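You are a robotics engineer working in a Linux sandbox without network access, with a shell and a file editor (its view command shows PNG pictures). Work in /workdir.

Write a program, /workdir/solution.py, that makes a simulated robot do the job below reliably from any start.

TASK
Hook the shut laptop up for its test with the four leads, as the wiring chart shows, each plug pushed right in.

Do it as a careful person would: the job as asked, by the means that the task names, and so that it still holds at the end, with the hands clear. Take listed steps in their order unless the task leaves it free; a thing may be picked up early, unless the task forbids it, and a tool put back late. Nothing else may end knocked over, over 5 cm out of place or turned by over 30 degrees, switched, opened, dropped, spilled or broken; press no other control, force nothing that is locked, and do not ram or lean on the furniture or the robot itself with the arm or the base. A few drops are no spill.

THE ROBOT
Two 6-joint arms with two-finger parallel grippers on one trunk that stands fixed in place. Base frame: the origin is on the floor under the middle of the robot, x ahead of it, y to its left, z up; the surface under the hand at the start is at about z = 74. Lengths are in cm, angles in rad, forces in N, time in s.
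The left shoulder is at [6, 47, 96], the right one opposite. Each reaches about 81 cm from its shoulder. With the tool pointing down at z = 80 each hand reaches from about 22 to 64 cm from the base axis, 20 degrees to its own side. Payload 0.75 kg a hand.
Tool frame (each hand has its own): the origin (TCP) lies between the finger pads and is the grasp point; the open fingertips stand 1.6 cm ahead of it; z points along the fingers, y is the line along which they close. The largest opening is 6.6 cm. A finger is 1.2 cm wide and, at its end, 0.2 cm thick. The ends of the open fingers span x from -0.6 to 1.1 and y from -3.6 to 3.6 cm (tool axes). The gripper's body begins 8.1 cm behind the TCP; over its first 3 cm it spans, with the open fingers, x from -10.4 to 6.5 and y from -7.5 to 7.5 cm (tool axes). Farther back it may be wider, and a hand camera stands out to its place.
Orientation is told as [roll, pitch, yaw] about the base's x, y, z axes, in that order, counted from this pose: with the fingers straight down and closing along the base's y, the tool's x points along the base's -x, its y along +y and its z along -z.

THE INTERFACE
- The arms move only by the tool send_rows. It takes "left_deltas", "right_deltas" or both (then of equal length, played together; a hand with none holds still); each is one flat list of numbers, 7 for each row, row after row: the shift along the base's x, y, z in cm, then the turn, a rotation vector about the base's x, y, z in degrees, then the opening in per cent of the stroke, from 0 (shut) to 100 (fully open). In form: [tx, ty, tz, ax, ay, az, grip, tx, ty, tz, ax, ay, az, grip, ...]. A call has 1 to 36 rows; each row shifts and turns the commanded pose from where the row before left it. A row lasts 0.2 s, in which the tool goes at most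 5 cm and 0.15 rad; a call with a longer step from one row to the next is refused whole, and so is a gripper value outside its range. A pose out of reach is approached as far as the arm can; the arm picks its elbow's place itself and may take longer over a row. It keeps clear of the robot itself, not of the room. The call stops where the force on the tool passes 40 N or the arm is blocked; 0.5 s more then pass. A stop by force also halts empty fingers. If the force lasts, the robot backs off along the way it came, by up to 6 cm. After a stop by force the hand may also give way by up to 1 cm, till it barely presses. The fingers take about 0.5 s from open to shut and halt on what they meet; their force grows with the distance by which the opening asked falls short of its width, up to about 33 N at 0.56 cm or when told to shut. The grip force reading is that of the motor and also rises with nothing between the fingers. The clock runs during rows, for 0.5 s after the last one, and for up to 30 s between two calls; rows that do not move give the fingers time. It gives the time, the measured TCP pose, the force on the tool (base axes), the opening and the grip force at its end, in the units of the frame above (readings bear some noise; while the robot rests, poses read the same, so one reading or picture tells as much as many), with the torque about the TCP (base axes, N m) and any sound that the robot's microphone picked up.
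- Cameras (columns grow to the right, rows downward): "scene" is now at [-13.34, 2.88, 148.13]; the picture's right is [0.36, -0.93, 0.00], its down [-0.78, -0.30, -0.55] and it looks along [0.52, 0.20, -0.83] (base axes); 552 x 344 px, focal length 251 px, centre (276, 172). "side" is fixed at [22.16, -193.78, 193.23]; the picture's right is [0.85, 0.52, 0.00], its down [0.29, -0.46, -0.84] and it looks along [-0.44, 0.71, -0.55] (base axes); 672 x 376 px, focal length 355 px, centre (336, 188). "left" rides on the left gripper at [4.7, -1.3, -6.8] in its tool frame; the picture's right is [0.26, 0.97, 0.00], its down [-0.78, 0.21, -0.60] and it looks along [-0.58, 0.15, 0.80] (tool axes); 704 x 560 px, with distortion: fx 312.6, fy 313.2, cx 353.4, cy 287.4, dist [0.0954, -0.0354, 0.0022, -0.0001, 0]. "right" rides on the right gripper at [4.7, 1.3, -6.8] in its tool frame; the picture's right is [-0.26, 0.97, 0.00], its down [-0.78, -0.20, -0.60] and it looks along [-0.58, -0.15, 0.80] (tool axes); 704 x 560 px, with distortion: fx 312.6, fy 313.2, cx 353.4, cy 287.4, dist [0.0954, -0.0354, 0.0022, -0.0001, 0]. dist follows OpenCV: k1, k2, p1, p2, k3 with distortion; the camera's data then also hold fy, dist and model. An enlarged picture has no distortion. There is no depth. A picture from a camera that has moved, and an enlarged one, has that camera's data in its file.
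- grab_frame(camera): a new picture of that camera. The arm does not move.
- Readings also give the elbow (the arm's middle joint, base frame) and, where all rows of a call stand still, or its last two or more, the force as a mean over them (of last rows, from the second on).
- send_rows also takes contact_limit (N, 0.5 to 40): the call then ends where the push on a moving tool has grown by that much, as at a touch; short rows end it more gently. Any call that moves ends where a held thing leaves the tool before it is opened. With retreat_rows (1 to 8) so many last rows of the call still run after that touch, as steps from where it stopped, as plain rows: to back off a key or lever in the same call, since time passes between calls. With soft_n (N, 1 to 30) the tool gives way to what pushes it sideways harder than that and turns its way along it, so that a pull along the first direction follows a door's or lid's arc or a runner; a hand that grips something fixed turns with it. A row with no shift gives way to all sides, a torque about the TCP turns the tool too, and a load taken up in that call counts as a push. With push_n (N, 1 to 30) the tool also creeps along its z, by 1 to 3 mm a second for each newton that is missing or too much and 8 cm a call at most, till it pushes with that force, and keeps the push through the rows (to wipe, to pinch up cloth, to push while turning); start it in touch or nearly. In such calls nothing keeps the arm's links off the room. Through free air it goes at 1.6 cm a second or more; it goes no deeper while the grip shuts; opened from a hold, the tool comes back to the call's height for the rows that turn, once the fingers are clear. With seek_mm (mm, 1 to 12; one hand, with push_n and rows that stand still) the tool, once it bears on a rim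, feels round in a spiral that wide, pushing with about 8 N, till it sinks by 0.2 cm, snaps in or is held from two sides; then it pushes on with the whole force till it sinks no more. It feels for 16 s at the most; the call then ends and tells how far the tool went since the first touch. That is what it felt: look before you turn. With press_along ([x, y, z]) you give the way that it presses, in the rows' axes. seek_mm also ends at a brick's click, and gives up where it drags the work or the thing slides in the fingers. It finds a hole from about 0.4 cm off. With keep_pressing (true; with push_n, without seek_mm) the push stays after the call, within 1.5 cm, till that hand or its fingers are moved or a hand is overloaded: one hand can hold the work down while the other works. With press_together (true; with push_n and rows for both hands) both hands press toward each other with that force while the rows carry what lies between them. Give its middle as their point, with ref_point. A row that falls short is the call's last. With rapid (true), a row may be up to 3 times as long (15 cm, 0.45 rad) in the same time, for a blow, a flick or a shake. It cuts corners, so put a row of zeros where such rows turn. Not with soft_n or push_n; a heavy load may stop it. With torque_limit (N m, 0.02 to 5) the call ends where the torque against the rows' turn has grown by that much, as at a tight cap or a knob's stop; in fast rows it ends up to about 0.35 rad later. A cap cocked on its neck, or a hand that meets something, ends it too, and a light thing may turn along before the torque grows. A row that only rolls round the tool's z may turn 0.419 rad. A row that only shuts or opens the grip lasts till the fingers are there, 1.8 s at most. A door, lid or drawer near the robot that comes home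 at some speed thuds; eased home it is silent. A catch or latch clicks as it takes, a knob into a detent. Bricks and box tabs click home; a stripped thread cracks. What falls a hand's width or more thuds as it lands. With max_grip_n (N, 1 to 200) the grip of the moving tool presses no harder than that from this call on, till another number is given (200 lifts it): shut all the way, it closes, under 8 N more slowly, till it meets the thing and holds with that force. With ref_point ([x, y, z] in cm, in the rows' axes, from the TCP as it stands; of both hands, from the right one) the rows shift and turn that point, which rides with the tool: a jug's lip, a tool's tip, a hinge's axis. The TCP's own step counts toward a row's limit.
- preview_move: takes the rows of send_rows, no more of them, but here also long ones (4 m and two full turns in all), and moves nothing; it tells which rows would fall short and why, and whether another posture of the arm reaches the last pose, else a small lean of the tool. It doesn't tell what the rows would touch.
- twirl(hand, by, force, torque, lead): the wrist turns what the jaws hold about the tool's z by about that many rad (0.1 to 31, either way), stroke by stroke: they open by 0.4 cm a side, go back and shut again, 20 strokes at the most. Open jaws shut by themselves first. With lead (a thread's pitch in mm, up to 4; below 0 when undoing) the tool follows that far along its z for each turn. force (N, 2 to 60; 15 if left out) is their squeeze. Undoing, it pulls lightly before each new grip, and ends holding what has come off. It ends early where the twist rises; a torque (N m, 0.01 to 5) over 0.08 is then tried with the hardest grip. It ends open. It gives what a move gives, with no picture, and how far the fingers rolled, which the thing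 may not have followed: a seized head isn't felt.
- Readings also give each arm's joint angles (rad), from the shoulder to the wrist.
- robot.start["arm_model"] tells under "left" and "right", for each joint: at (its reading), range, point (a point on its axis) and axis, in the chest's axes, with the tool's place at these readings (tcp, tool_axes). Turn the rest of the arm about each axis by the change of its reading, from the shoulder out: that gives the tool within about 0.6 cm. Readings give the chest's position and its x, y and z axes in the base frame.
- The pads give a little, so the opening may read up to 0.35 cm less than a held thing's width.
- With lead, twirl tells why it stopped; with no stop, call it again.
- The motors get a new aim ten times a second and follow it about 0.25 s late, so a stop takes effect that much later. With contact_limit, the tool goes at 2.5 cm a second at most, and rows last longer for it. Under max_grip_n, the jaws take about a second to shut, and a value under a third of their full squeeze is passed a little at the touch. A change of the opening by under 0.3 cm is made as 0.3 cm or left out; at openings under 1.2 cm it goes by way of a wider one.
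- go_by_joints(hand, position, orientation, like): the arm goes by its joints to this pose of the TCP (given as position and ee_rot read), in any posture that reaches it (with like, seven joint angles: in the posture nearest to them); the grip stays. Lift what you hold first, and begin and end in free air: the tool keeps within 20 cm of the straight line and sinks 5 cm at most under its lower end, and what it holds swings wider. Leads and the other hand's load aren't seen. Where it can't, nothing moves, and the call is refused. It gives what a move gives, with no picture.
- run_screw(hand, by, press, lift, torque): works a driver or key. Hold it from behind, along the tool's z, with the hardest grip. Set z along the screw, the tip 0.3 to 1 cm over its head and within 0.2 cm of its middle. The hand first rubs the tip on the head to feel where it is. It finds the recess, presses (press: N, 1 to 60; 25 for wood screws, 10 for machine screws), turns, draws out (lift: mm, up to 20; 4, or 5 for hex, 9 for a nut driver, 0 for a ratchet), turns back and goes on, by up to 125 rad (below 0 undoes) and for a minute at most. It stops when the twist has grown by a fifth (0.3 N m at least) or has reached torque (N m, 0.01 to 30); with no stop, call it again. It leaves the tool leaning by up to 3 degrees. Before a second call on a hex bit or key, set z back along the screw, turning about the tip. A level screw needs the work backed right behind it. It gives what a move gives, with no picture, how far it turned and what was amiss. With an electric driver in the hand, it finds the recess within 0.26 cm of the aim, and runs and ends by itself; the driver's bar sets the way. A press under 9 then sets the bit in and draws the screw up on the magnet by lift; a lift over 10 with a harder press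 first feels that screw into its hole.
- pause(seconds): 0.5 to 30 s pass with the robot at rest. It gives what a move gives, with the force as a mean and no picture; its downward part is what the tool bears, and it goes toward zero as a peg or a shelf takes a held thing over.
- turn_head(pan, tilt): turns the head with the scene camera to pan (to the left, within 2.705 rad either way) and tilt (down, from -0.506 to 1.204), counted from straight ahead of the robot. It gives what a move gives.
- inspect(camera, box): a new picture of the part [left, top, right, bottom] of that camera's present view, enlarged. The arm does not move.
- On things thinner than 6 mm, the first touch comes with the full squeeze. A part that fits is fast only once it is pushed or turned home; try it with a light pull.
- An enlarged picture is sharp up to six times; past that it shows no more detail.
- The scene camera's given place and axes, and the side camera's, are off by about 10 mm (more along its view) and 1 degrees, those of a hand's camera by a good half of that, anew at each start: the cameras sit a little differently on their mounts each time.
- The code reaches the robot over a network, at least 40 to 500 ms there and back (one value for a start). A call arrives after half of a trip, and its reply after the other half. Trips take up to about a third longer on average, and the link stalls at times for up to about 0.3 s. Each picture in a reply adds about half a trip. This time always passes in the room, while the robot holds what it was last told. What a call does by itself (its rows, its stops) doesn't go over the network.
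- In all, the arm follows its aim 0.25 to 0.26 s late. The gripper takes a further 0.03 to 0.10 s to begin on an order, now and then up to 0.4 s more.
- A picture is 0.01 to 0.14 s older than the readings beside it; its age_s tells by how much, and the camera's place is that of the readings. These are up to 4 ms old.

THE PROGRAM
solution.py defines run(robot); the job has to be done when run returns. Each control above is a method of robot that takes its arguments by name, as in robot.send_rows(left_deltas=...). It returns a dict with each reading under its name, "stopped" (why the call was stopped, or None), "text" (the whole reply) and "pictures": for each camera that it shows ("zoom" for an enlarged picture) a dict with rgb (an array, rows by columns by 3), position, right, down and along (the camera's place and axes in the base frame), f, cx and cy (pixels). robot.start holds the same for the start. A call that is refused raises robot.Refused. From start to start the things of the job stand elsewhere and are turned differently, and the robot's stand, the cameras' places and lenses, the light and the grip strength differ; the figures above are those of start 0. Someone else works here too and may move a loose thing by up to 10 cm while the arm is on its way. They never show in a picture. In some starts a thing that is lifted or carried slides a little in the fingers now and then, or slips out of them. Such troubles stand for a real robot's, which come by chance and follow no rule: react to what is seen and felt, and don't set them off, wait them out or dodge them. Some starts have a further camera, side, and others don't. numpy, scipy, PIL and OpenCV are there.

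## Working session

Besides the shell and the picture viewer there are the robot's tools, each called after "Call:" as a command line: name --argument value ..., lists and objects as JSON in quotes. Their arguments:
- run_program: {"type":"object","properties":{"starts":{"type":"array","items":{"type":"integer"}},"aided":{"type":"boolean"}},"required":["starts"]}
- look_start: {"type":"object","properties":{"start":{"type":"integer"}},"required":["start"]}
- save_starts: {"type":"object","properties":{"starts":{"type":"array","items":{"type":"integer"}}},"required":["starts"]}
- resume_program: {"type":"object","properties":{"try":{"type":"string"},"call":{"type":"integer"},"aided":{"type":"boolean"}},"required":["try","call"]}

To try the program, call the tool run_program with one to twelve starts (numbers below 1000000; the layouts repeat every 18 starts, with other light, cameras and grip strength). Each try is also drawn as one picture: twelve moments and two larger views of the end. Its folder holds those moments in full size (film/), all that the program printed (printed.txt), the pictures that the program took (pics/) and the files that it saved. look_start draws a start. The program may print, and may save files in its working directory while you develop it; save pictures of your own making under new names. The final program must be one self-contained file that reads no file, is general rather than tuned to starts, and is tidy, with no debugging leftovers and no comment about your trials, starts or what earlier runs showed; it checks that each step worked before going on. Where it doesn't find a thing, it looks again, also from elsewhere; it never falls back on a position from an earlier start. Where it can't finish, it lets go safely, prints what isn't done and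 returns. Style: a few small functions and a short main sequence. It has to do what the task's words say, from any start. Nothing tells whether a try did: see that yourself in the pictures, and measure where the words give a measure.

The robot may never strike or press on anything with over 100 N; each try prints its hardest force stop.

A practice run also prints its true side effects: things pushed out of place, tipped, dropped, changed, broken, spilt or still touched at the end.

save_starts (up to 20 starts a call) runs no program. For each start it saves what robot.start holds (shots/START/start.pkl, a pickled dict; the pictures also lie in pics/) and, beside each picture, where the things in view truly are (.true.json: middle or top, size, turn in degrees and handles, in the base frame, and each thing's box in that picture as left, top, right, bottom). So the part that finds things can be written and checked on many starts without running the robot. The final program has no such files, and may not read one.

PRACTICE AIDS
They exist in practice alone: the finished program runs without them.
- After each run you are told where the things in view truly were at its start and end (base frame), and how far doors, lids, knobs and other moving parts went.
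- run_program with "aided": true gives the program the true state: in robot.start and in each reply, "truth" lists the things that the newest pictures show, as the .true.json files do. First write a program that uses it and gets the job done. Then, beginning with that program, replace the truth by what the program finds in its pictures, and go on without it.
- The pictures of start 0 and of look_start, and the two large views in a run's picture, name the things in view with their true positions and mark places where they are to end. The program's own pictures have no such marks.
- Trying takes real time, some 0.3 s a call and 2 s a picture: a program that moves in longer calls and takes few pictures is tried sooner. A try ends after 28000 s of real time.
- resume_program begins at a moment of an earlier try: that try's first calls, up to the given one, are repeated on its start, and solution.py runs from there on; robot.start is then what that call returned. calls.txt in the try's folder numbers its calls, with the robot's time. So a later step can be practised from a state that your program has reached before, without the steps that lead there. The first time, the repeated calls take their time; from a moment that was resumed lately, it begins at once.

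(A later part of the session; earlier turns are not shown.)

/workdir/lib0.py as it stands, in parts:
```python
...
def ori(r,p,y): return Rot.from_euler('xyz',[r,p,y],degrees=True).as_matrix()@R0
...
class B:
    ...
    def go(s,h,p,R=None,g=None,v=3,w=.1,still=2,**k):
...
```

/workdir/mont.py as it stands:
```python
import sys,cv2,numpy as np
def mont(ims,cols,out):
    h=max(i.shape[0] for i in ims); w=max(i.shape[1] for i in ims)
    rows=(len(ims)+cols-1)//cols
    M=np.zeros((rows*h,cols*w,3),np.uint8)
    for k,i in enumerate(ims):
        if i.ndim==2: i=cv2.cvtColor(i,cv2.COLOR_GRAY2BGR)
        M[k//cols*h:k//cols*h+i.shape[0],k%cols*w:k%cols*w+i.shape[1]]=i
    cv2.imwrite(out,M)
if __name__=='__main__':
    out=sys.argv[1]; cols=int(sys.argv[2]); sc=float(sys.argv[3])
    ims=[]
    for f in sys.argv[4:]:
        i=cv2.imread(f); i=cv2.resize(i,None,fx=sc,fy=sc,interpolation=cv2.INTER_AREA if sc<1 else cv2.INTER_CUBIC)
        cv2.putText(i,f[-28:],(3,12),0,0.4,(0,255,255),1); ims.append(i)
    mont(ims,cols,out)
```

View /workdir/v/b.png

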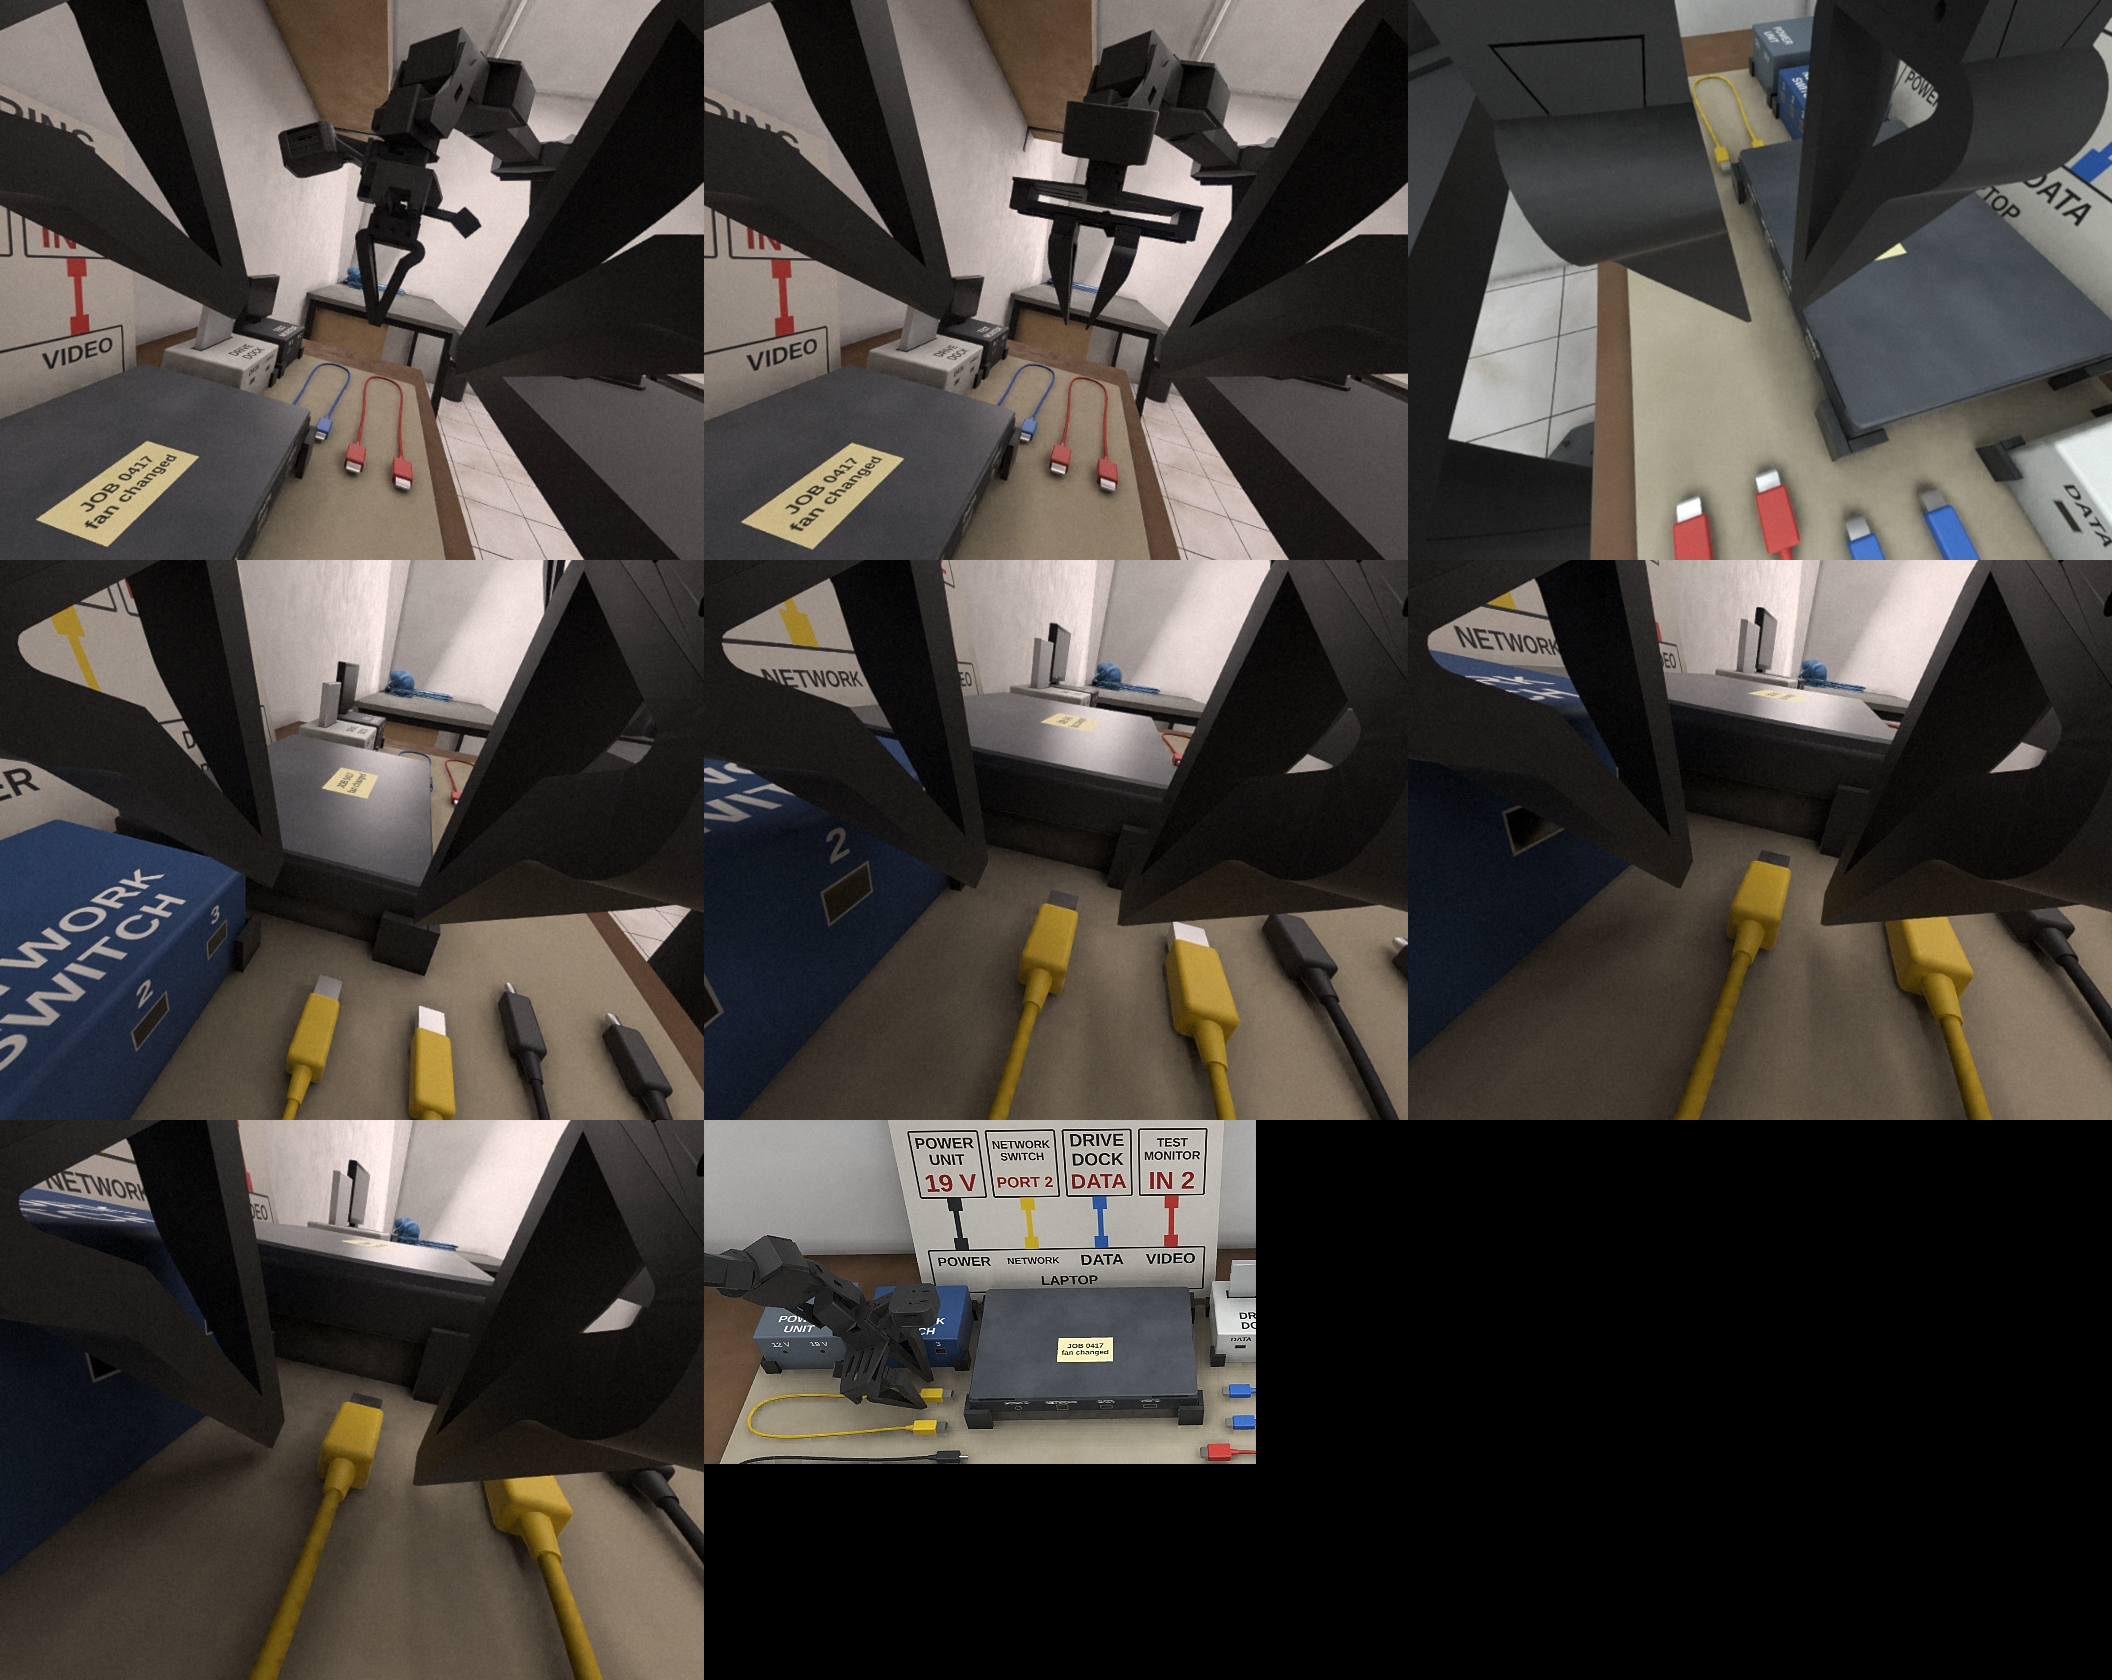

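```bash
cd /workdir; cat > kin.py <<'E'
import numpy as np
from scipy.spatial.transform import Rotation as Rot
R0=np.diag([-1.,1,-1])
J6=[0,1,3,4,5,6]
class Kin:
    def __init__(s,start,h):
        m=start['arm_model'][h]; c=np.array([0,0,96.])
        s.q0=np.array(m['at'])[J6]; s.pt=np.array(m['point'])[J6]+c; s.ax=np.array(m['axis'])[J6]; s.ax/=np.linalg.norm(s.ax,axis=1)[:,None]
        s.p=np.array(m['tcp'])+c; s.R=Rot.from_matrix(np.array(m['tool_axes']).T).as_matrix()
    def fk(s,q):
        R=np.eye(3);t=np.zeros(3);A=[];P=[]
        for j in range(6):
            A.append(R@s.ax[j]);P.append(R@s.pt[j]+t)
            Q=Rot.from_rotvec(s.ax[j]*(q[j]-s.q0[j])).as_matrix()
            t=t+R@(s.pt[j]-Q@s.pt[j]);R=R@Q
        p=R@s.p+t;A=np.array(A);P=np.array(P)
        return p,R@s.R,np.vstack([np.cross(A,p-P).T,A.T])
    def ik(s,p,R,q):
        q=np.array(q,float)
        for i in range(30):
            a,b,J=s.fk(q);e=np.r_[p-a,Rot.from_matrix(R@b.T).as_rotvec()]
            q+=np.clip(np.linalg.lstsq(J,e,rcond=None)[0],-.2,.2)
            if np.abs(e).max()<1e-7:break
        return q
E
python3 -c "
import pickle,numpy as np
from kin import *
np.set_printoptions(precision=2,suppress=True,linewidth=200)
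st=pickle.load(open('shots/7/start.pkl','rb'))
K={h:Kin(st,h) for h in('left','right')}
L=pickle.load(open('runs/003_start7/log.pkl','rb'))
T=[];E=[]
for h,p,R,r in L:
    q=np.array(r[h+'_joint angles'])[J6]
    pm=np.array(r[h+'_position']);Rm=Rot.from_euler('xyz',r[h+'_ee_rot']).as_matrix()@R0
    a,b,J=K[h].fk(q)
    qm=K[h].ik(pm,Rm,q);qc=K[h].ik(p,R,q)
    tau=J.T@np.r_[np.array(r[h+'_ft_force'])/100,r[h+'_torque']]
    print(h[0],a-pm,'qc',qc*1000,'e',(qc-qm)*1000,'tau',tau)
    T.append(tau);E.append(qc-qm)
T=np.array(T);E=np.array(E)
for j in range(6): print(j,np.polyfit(E[:,j],T[:,j],1),np.corrcoef(E[:,j],T[:,j])[0,1])
"
```

```text
l [-0.01  0.01 -0.07] qc [ 530.09  -55.31 1837.89    0.52 1359.84  529.15] e [-6.27 -8.98  5.88  0.76 -5.46 -3.41] tau [ 0.03 -0.16 -1.25  0.09 -0.68  0.07]
r [0.01 0.04 0.01] qc [ 941.89  732.98  915.84    0.56 1493.31  940.98] e [ -5.44  26.54 -27.38  -2.38  12.7   -5.2 ] tau [ 0.38 -0.49 -0.49  0.13 -0.19  0.06]
l [-0.02  0.03 -0.05] qc [  456.07   164.24  2000.34  1106.05   877.24 -1825.92] e [  3.86  -8.64  -0.97  -3.77 -26.94   1.54] tau [ 0.42  0.01  0.84 -0.26  0.44 -0.  ]
r [ 0.01 -0.01 -0.  ] qc [ 942.06  733.51  914.87   -0.57 1493.91 -629.56] e [  6.59  -7.1   17.05 -28.05 -39.34   8.15] tau [0.12 1.15 1.7  0.03 1.05 0.01]
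l [ 0.03 -0.01  0.03] qc [ 463.47 -276.14 2065.68    0.47 1352.91  462.54] e [-1.86 -4.81 -1.75 -3.17  0.28  5.84] tau [ 0.07  0.57  0.55  0.05 -0.07 -0.01]
r [ 0.07 -0.01  0.05] qc [1139.32  806.88 1116.05 -451.67 1072.12 1327.97] e [  4.07  28.5  -50.73  -1.69  22.91   6.06] tau [-0.13 -0.03  1.04  0.11  0.84 -0.04]
r [ 0.08 -0.03  0.02] qc [1135.95  810.13 1109.83 -450.57 1073.42 1323.26] e [  0.9   29.9  -49.13  -2.2   19.24   0.93] tau [-0.45  0.33  1.55  0.13  1.18  0.01]
r [ 0.09 -0.05 -0.02] qc [1132.6   813.42 1103.52 -449.47 1074.77 1318.54] e [ -2.93  27.63 -46.16   0.04  18.34  -1.56] tau [-0.12  0.53  1.65  0.24  1.15  0.04]
r [ 0.06 -0.01  0.04] qc [1129.26  816.75 1097.13 -448.35 1076.16 1313.81] e [ -5.56  24.59 -43.95   0.29  18.82  -2.55] tau [-0.    0.83  1.73  0.27  1.07 -0.  ]
r [-0.03  0.04  0.04] qc [1125.93  820.13 1090.65 -447.21 1077.6  1309.07] e [ -4.13  26.49 -49.39   1.54  20.65  -3.19] tau [-0.15  0.59  1.4   0.18  0.94 -0.01]
r [ 0.09 -0.04 -0.01] qc [1122.61  823.55 1084.07 -446.07 1079.09 1304.32] e [ -6.08  25.59 -48.76   1.09  22.44  -3.92] tau [-0.62  0.19  1.21  0.04  0.94  0.06]
r [ 0.03  0.04 -0.02] qc [1116.    830.54 1070.65 -443.75 1082.21 1294.79] e [ -6.17  29.44 -54.4    1.46  24.01  -4.82] tau [-0.18  0.39  1.52  0.22  1.11  0.05]
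r [ 0.02  0.02 -0.02] qc [1119.3   827.02 1077.41 -444.92 1080.62 1299.56] e [ -3.1   24.95 -45.79   0.85  19.2   -1.12] tau [-0.52  0.48  1.33  0.1   0.91  0.01]
r [ 0.02  0.02 -0.02] qc [1122.61  823.55 1084.07 -446.07 1079.09 1304.32] e [  0.21  21.48 -39.13  -0.31  17.66   3.64] tau [-0.25 -0.16  0.77  0.    0.75  0.  ]
r [ 0.   -0.   -0.05] qc [1125.93  820.13 1090.65 -447.21 1077.6  1309.07] e [  3.64  18.08 -33.67  -1.55  18.32   6.32] tau [ 0.3  -0.66 -1.11 -0.14 -0.65 -0.03]
r [ 0.03 -0.    0.01] qc [1129.26  816.75 1097.13 -448.35 1076.16 1313.81] e [  6.92  14.68 -31.87  -3.5   19.78   7.82] tau [ 0.13 -0.51 -1.04 -0.12 -0.64  0.01]
r [ 0.02 -0.03 -0.05] qc [1132.6   813.42 1103.52 -449.47 1074.77 1318.54] e [  5.41  10.22 -28.08  -4.4   16.23   8.46] tau [ 0.43 -0.83 -1.54 -0.12 -0.91  0.01]
r [ 0.05 -0.02 -0.04] qc [1135.95  810.13 1109.83 -450.57 1073.42 1323.26] e [  8.45   8.39 -35.82  -3.27  21.16   7.99] tau [-0.09 -0.09 -1.24 -0.22 -0.94 -0.05]
r [-0.04  0.04 -0.05] qc [1139.32  806.88 1116.05 -451.67 1072.12 1327.97] e [  7.69   6.02 -38.17  -2.48  22.79   6.94] tau [ 0.17 -0.26 -1.31 -0.17 -0.98 -0.01]
r [-0.01  0.02 -0.01] qc [1142.69  803.68 1122.19 -452.75 1070.86 1332.68] e [  7.08   3.11 -40.28  -1.37  23.77   5.76] tau [ 0.19  0.23 -1.29 -0.13 -1.13  0.02]
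r [-0.03  0.02  0.05] qc [1146.07  800.51 1128.25 -453.83 1069.65 1337.37] e [  6.78   3.91 -45.12  -0.05  26.33   3.27] tau [ 0.98  0.12 -1.34  0.07 -1.19 -0.01]
r [-0.02  0.03  0.04] qc [1139.32  806.88 1116.05 -451.67 1072.12 1327.97] e [ -0.07  10.92 -58.18   2.17  28.97  -6.33] tau [-0.58  0.82  0.83  0.05  0.38  0.06]
r [-0.01  0.06  0.02] qc [1140.86  813.93 1102.54 -450.33 1078.57 1326.26] e [  1.82  17.86 -52.43   1.63  24.46  -3.22] tau [-0.    0.83  1.29  0.25  0.71  0.05]
r [-0.01  0.06  0.02] qc [1142.4   821.08 1088.82 -448.98 1085.11 1324.5 ] e [  2.61  24.82 -54.42   3.9   23.95  -4.47] tau [-0.16  0.38  1.25  0.15  0.87  0.  ]
r [-0.03  0.   -0.05] qc [1143.92  828.33 1074.89 -447.65 1091.75 1322.7 ] e [  4.46  30.45 -56.62   2.54  26.47  -3.53] tau [ 0.16  0.63  1.76  0.31  1.17 -0.01]
r [-0.03 -0.02 -0.04] qc [1145.44  835.69 1060.75 -446.31 1098.49 1320.85] e [  5.8   28.27 -56.05   2.89  27.66  -4.91] tau [-0.72  0.56  1.56  0.07  1.06  0.02]
r [-0.   -0.01  0.01] qc [1146.94  843.16 1046.37 -444.98 1105.34 1318.96] e [  6.5   27.84 -53.81   3.61  25.75  -5.73] tau [-0.37  0.09  1.23  0.07  1.01  0.02]
r [-0.03  0.    0.01] qc [1149.92  858.46 1016.88 -442.32 1119.38 1315.02] e [  7.26  28.95 -54.41   1.    25.13  -3.61] tau [-0.19  0.43  1.39  0.18  1.01  0.03]
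r [-0.04 -0.04 -0.09] qc [1148.43  850.75 1031.75 -443.65 1112.3  1317.02] e [  5.55  18.56 -34.99   0.06  21.61  -1.28] tau [ 0.19 -0.06 -0.39  0.01 -0.3   0.02]
r [-0.01  0.01 -0.08] qc [1146.94  843.16 1046.37 -444.98 1105.34 1318.96] e [  4.01  12.44 -35.41  -1.49  22.12   0.09] tau [ 0.3  -0.07 -1.01 -0.06 -0.84 -0.01]
r [-0.02 -0.02  0.  ] qc [1145.44  835.69 1060.75 -446.31 1098.49 1320.85] e [  2.1    3.51 -30.49  -1.88  18.48   1.6 ] tau [ 0.25 -0.22 -1.07 -0.05 -0.8   0.01]
r [-0.02  0.02  0.  ] qc [1143.92  828.33 1074.89 -447.65 1091.75 1322.7 ] e [  1.13  -2.01 -31.8   -1.52  21.33   3.45] tau [ 0.54 -0.19 -1.52 -0.1  -1.24 -0.03]
r [-0.   -0.03 -0.05] qc [1142.4   821.08 1088.82 -448.98 1085.11 1324.5 ] e [ -0.52  -3.66 -32.79  -2.5   21.66   6.03] tau [ 0.76  0.4  -1.16  0.03 -1.18 -0.02]
r [0.01 0.05 0.  ] qc [1140.86  813.93 1102.54 -450.33 1078.57 1326.26] e [ -2.17  -5.94 -26.71  -3.08  17.4    8.09] tau [ 0.93  0.02 -1.27  0.06 -1.12 -0.04]
r [-0.01  0.02 -0.01] qc [1139.32  806.88 1116.05 -451.67 1072.12 1327.97] e [ -3.45  -5.47 -27.73  -2.84  17.77   7.54] tau [ 0.56 -0.14 -1.74 -0.09 -1.38  0.01]
r [ 0.02 -0.    0.04] qc [1137.76  799.92 1129.38 -453.02 1065.75 1329.65] e [ -2.58  -6.55 -26.08  -3.45  19.15   7.97] tau [ 0.24 -0.57 -1.76 -0.18 -1.19  0.01]
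r [-0.03  0.02 -0.04] qc [1136.19  793.05 1142.52 -454.37 1059.48 1331.29] e [ -3.02  -4.08 -28.42  -3.36  18.85   7.59] tau [ 0.88 -0.21 -1.66 -0.01 -1.31 -0.05]
r [ 0.03 -0.03 -0.04] qc [1139.32  806.88 1116.05 -451.67 1072.12 1327.97] e [  0.63   9.24 -45.14   0.16  20.33   4.16] tau [-0.02  0.96  1.08  0.23  0.44 -0.  ]
r [ 0.03 -0.01  0.05] qc [1139.32  804.06 1114.35 -450.6  1076.19 1325.73] e [  0.87   6.27 -45.58   0.75  19.93   1.9 ] tau [-0.04  1.19  0.79  0.15  0.14  0.01]
r [ 0.03 -0.01  0.04] qc [1139.32  801.28 1112.59 -449.54 1080.28 1323.49] e [  1.02   3.97 -46.93   1.11  20.69  -0.42] tau [-0.27  0.95  0.91  0.08  0.34  0.03]
r [ 0.04 -0.02  0.02] qc [1139.32  798.52 1110.78 -448.49 1084.4  1321.24] e [  0.95   2.18 -43.04   0.27  19.5   -2.  ] tau [-0.2   1.36  1.14  0.21  0.34  0.02]
r [0.05 0.03 0.03] qc [1139.32  795.8  1108.9  -447.44 1088.54 1318.99] e [  0.93   0.04 -40.31   0.46  17.84  -0.07] tau [0.37 0.62 0.48 0.22 0.1  0.03]
r [ 0.03  0.01 -0.01] qc [1139.31  793.1  1106.97 -446.4  1092.71 1316.74] e [  1.03  -1.61 -43.26   0.58  21.2   -0.83] tau [-0.2   0.89  0.3  -0.03 -0.14 -0.02]
r [0.06 0.03 0.04] qc [1139.31  787.82 1102.94 -444.34 1101.13 1312.22] e [  0.38  -3.95 -43.76   1.05  20.19  -0.89] tau [ 0.09  1.29  1.04  0.21  0.28 -0.03]
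r [ 0.02 -0.03 -0.04] qc [1139.31  790.44 1104.98 -445.36 1096.91 1314.48] e [  0.9   -1.48 -38.53  -1.3   15.38   3.62] tau [ 0.09  1.07  0.43  0.18 -0.07  0.04]
r [0.07 0.01 0.08] qc [1139.31  793.1  1106.97 -446.4  1092.71 1316.74] e [  0.39   0.92 -36.12   1.87  12.42   2.48] tau [-0.37  0.64  0.18 -0.04 -0.07 -0.03]
r [0.04 0.01 0.06] qc [1139.32  795.8  1108.9  -447.44 1088.54 1318.99] e [  1.16   4.72 -35.64   1.67  17.68   1.21] tau [ 0.03  0.45 -0.08  0.02 -0.22 -0.02]
r [ 0.03 -0.05 -0.01] qc [1139.32  798.52 1110.78 -448.49 1084.4  1321.24] e [  0.93   7.88 -34.44   2.27  16.26   0.52] tau [ 0.01 -0.06 -0.5  -0.05 -0.36  0.02]
r [ 0.02 -0.01 -0.02] qc [1139.32  801.28 1112.59 -449.54 1080.28 1323.49] e [  0.77  10.51 -32.25   2.65  14.84   1.1 ] tau [-0.1  -0.21 -1.1  -0.19 -0.79 -0.01]
r [ 0.04  0.01 -0.02] qc [1139.32  804.06 1114.35 -450.6  1076.19 1325.73] e [  0.73  14.6  -34.99   3.48  17.97   1.15] tau [ 0.31 -0.97 -1.43 -0.15 -0.78  0.  ]
r [ 0.03 -0.03 -0.  ] qc [1139.32  806.88 1116.05 -451.67 1072.12 1327.97] e [  0.45  15.77 -30.79   3.07  14.24   3.14] tau [ 0.15 -0.46 -0.75 -0.08 -0.41 -0.01]
r [ 0.05 -0.01  0.01] qc [1139.32  809.73 1117.7  -452.74 1068.08 1330.21] e [  0.77  18.89 -29.61   2.24  13.8    3.66] tau [-0.04 -0.58 -0.39 -0.07 -0.07 -0.02]
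r [0.06 0.02 0.03] qc [1139.32  812.61 1119.28 -453.83 1064.06 1332.45] e [  0.55  21.77 -31.89   2.96  14.53   1.52] tau [-0.18 -0.89 -0.99 -0.24 -0.39 -0.04]
r [ 0.04 -0.03 -0.06] qc [1139.32  806.88 1116.05 -451.67 1072.12 1327.97] e [  0.49  15.8  -33.36   4.14  14.89  -1.95] tau [-0.36 -0.21  0.19 -0.1   0.25  0.  ]
0 [4.77 0.05] 0.049188319139068036
1 [-5.34  0.26] -0.11421047172723756
2 [-30.91  -1.07] -0.3940547360493366
3 [4.37 0.03] 0.13340984542081336
4 [-3.16  0.02] -0.0443295802645475
5 [-3.72  0.01] -0.5566331239931666
```

```bash
cd /workdir; python3 -c "
import pickle,numpy as np
from kin import *
np.set_printoptions(precision=2,suppress=True,linewidth=200)
for s in range(18):
  st=pickle.load(open(f'shots/{s}/start.pkl','rb'))
  o=''
  for h in('left','right'):
    p=np.array(st[h+'_position']);R=Rot.from_euler('xyz',st[h+'_ee_rot']).as_matrix()@R0
    c=st['pictures'][h]
    o+=f\"{R.T@(c['position']-p)} {R.T@c['along']} {c['f']} {c['rgb'].shape} {st[h+'_ee_rot']} \"
  c=st['pictures']['scene']
  print(s,o,c['f'],c['rgb'].shape,c['position'],c.get('dist'))
"; python3 -c "
import cv2,sys,glob
sys.path.insert(0,'/workdir')
from mont import mont
mont([cv2.resize(cv2.imread(f'shots/{s}/pics/000_left.png')[::-1,::-1],None,fx=.5,fy=.5,interpolation=cv2.INTER_AREA) for s in range(18)],6,'/workdir/v/b.png')"
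```

```text
0 [ 4.81 -1.31 -6.87] [-0.58  0.15  0.8 ] 312.6 (560, 704, 3) [0.011, 0.017, -0.002] [ 4.83  1.28 -6.7 ] [-0.58 -0.15  0.8 ] 312.6 (560, 704, 3) [-0.019, 0.014, 0.007]  250.7 (344, 552, 3) [-13.34   2.88 148.13] None
1 [ 4.88 -1.21 -6.88] [-0.58  0.15  0.8 ] 312.6 (560, 704, 3) [0.017, 0.016, -0.003] [ 4.79  1.39 -6.68] [-0.58 -0.15  0.8 ] 312.6 (560, 704, 3) [-0.012, 0.016, 0.002]  216.5 (344, 552, 3) [-12.84   1.43 148.23] None
2 [ 4.66 -1.33 -6.85] [-0.58  0.15  0.8 ] 312.6 (560, 704, 3) [0.012, 0.017, 0.0] [ 4.74  1.18 -6.72] [-0.58 -0.15  0.8 ] 312.6 (560, 704, 3) [-0.017, 0.012, 0.007]  252.6 (344, 552, 3) [-12.81  -0.02 148.11] None
3 [ 4.83 -1.18 -6.87] [-0.58  0.15  0.8 ] 312.6 (560, 704, 3) [0.014, 0.017, -0.002] [ 4.74  1.35 -6.69] [-0.58 -0.15  0.8 ] 312.6 (560, 704, 3) [-0.021, 0.014, 0.008]  211.4 (344, 552, 3) [-12.98   3.78 148.96] None
4 [ 4.63 -1.28 -6.86] [-0.58  0.15  0.8 ] 312.6 (560, 704, 3) [0.014, 0.016, -0.003] [ 4.72  1.19 -6.69] [-0.58 -0.15  0.8 ] 312.6 (560, 704, 3) [-0.018, 0.011, 0.007]  230.4 (344, 552, 3) [-14.07  -1.19 147.05] None
5 [ 4.69 -1.28 -6.86] [-0.58  0.15  0.8 ] 312.6 (560, 704, 3) [0.017, 0.014, -0.003] [ 4.72  1.23 -6.72] [-0.58 -0.15  0.8 ] 312.6 (560, 704, 3) [-0.01, 0.016, 0.005]  209.7 (344, 552, 3) [-12.41   1.16 148.68] None
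6 [ 4.92 -1.33 -6.9 ] [-0.58  0.15  0.8 ] 312.6 (560, 704, 3) [0.014, 0.015, -0.002] [ 4.83  1.3  -6.68] [-0.58 -0.16  0.8 ] 312.6 (560, 704, 3) [-0.017, 0.011, 0.005]  205.6 (344, 552, 3) [-11.57   0.85 149.8 ] None
7 [ 4.72 -1.11 -6.87] [-0.58  0.15  0.8 ] 312.6 (560, 704, 3) [0.01, 0.017, -0.002] [ 4.67  1.33 -6.69] [-0.58 -0.15  0.8 ] 312.6 (560, 704, 3) [-0.019, 0.012, 0.005]  211.6 (344, 552, 3) [-12.02  -0.24 149.07] None
8 [ 4.74 -1.36 -6.86] [-0.58  0.15  0.8 ] 312.6 (560, 704, 3) [0.017, 0.012, 0.0] [ 4.79  1.21 -6.68] [-0.58 -0.15  0.8 ] 312.6 (560, 704, 3) [-0.014, 0.016, 0.003]  269.5 (344, 552, 3) [-11.93  -1.89 149.47] None
9 [ 4.85 -1.2  -6.85] [-0.58  0.15  0.8 ] 312.6 (560, 704, 3) [0.01, 0.017, 0.0] [ 4.76  1.37 -6.68] [-0.58 -0.15  0.8 ] 312.6 (560, 704, 3) [-0.017, 0.014, 0.007]  283.3 (344, 552, 3) [-13.05   0.56 147.89] None
10 [ 4.68 -1.12 -6.87] [-0.58  0.15  0.8 ] 312.6 (560, 704, 3) [0.018, 0.012, -0.002] [ 4.61  1.29 -6.68] [-0.58 -0.15  0.8 ] 312.6 (560, 704, 3) [-0.012, 0.016, 0.005]  278.1 (344, 552, 3) [-11.42  -0.37 149.98] None
11 [ 4.71 -1.16 -6.87] [-0.58  0.15  0.8 ] 312.6 (560, 704, 3) [0.021, 0.011, -0.003] [ 4.7   1.27 -6.73] [-0.58 -0.15  0.8 ] 312.6 (560, 704, 3) [-0.014, 0.012, 0.003]  232.9 (344, 552, 3) [-13.67   0.48 147.32] None
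12 [ 4.6  -1.27 -6.88] [-0.58  0.15  0.8 ] 312.6 (560, 704, 3) [0.021, 0.01, -0.005] [ 4.7   1.18 -6.66] [-0.58 -0.15  0.8 ] 312.6 (560, 704, 3) [-0.007, 0.019, 0.002]  269.9 (344, 552, 3) [-13.73  -2.59 147.67] None
13 [ 4.86 -1.34 -6.86] [-0.58  0.15  0.8 ] 312.6 (560, 704, 3) [0.016, 0.012, -0.002] [ 4.81  1.29 -6.7 ] [-0.58 -0.15  0.8 ] 312.6 (560, 704, 3) [-0.014, 0.014, 0.007]  209.4 (344, 552, 3) [-10.93  -1.04 151.01] None
14 [ 4.65 -1.16 -6.87] [-0.58  0.15  0.8 ] 312.6 (560, 704, 3) [0.018, 0.014, -0.003] [ 4.66  1.26 -6.67] [-0.58 -0.15  0.8 ] 312.6 (560, 704, 3) [-0.016, 0.014, 0.002]  225.2 (344, 552, 3) [-12.18   0.51 148.88] None
15 [ 4.73 -1.36 -6.84] [-0.58  0.15  0.8 ] 312.6 (560, 704, 3) [0.017, 0.014, -0.003] [ 4.79  1.19 -6.68] [-0.58 -0.15  0.8 ] 312.6 (560, 704, 3) [-0.016, 0.012, 0.003]  252.3 (344, 552, 3) [-13.74  -0.39 147.24] None
16 [ 4.8  -1.13 -6.89] [-0.58  0.15  0.8 ] 312.6 (560, 704, 3) [0.019, 0.014, -0.006] [ 4.7   1.35 -6.67] [-0.58 -0.15  0.8 ] 312.6 (560, 704, 3) [-0.011, 0.014, 0.006]  234.9 (344, 552, 3) [-11.82  -0.51 149.38] None
17 [ 4.84 -1.27 -6.86] [-0.58  0.15  0.8 ] 312.6 (560, 704, 3) [0.019, 0.014, -0.005] [ 4.8   1.33 -6.7 ] [-0.58 -0.15  0.8 ] 312.6 (560, 704, 3) [-0.017, 0.012, 0.006]  259.1 (344, 552, 3) [-12.78  -1.63 148.33] None
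```

View /workdir/v/b.png

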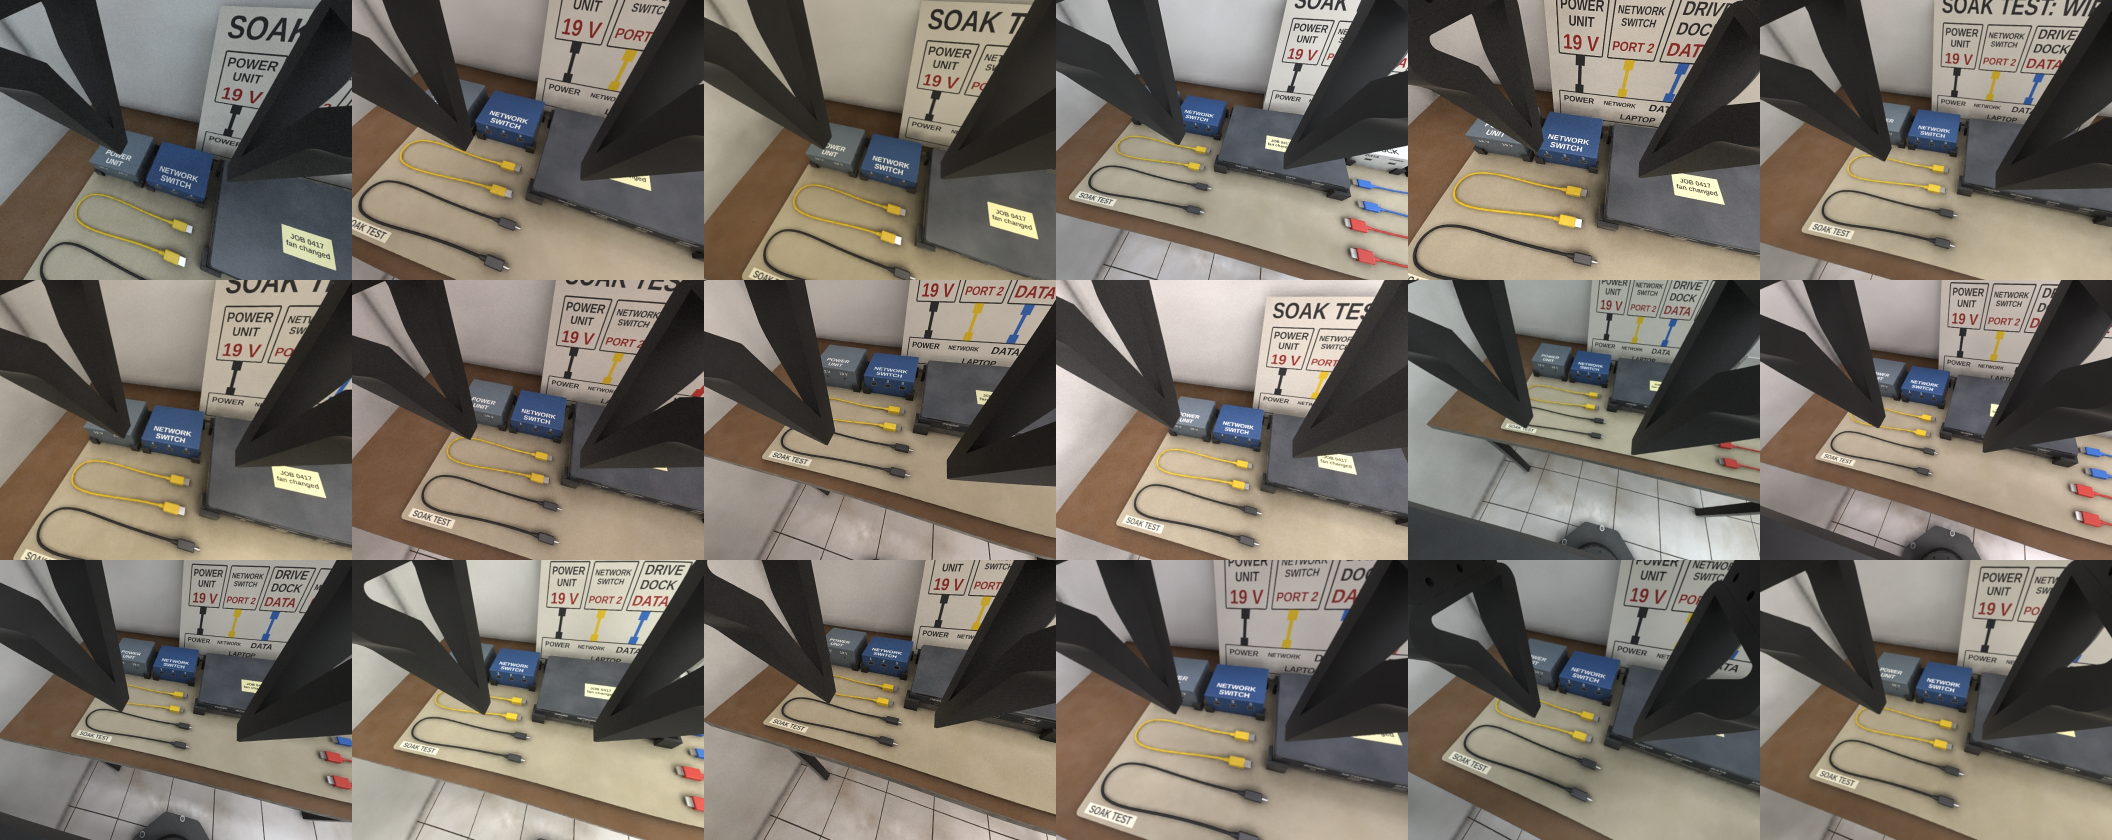

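```bash
cd /workdir; cat >> lib0.py <<'E'
def proj(c,P):
    d=np.array(P)-c['position']; return np.array([c['cx']+c['f']*d@c['right']/(d@c['along']), c['cy']+c['f']*d@c['down']/(d@c['along'])])
def zoomat(robot,cam,c,P,k):
    H,W=c['rgb'].shape[:2]; u,v=proj(c,P); w=W/k/2; h=H/k/2
    u=np.clip(u,w,W-w);v=np.clip(v,h,H-h)
    return robot.inspect(camera=cam,box=[int(u-w),int(v-h),int(u+w),int(v+h)])
E
cat lib0.py > solution.py; cat >> solution.py <<'E'
def run(robot):
    b=B(robot); s=robot.start
    lap=[t for t in s['truth'] if t['name']=='shut laptop'][0]['centre']
    x,y,_=lap
    b.go('left',[24,58,104],ori(0,0,0),v=4.9,still=0)
    b.go('right',[24,-58,104],ori(0,0,0),v=4.9,still=0)
    robot.turn_head(pan=0,tilt=0.87)
    c=robot.grab_frame(camera='scene')['pictures']['scene']
    zoomat(robot,'scene',c,[x+18,y,90],4)
    zoomat(robot,'scene',c,[x-9,y,78],6)
    zoomat(robot,'scene',c,[x-3,y+30,78],6)
    zoomat(robot,'scene',c,[x-3,y-30,78],6)
E
```

```text
(no output)
```

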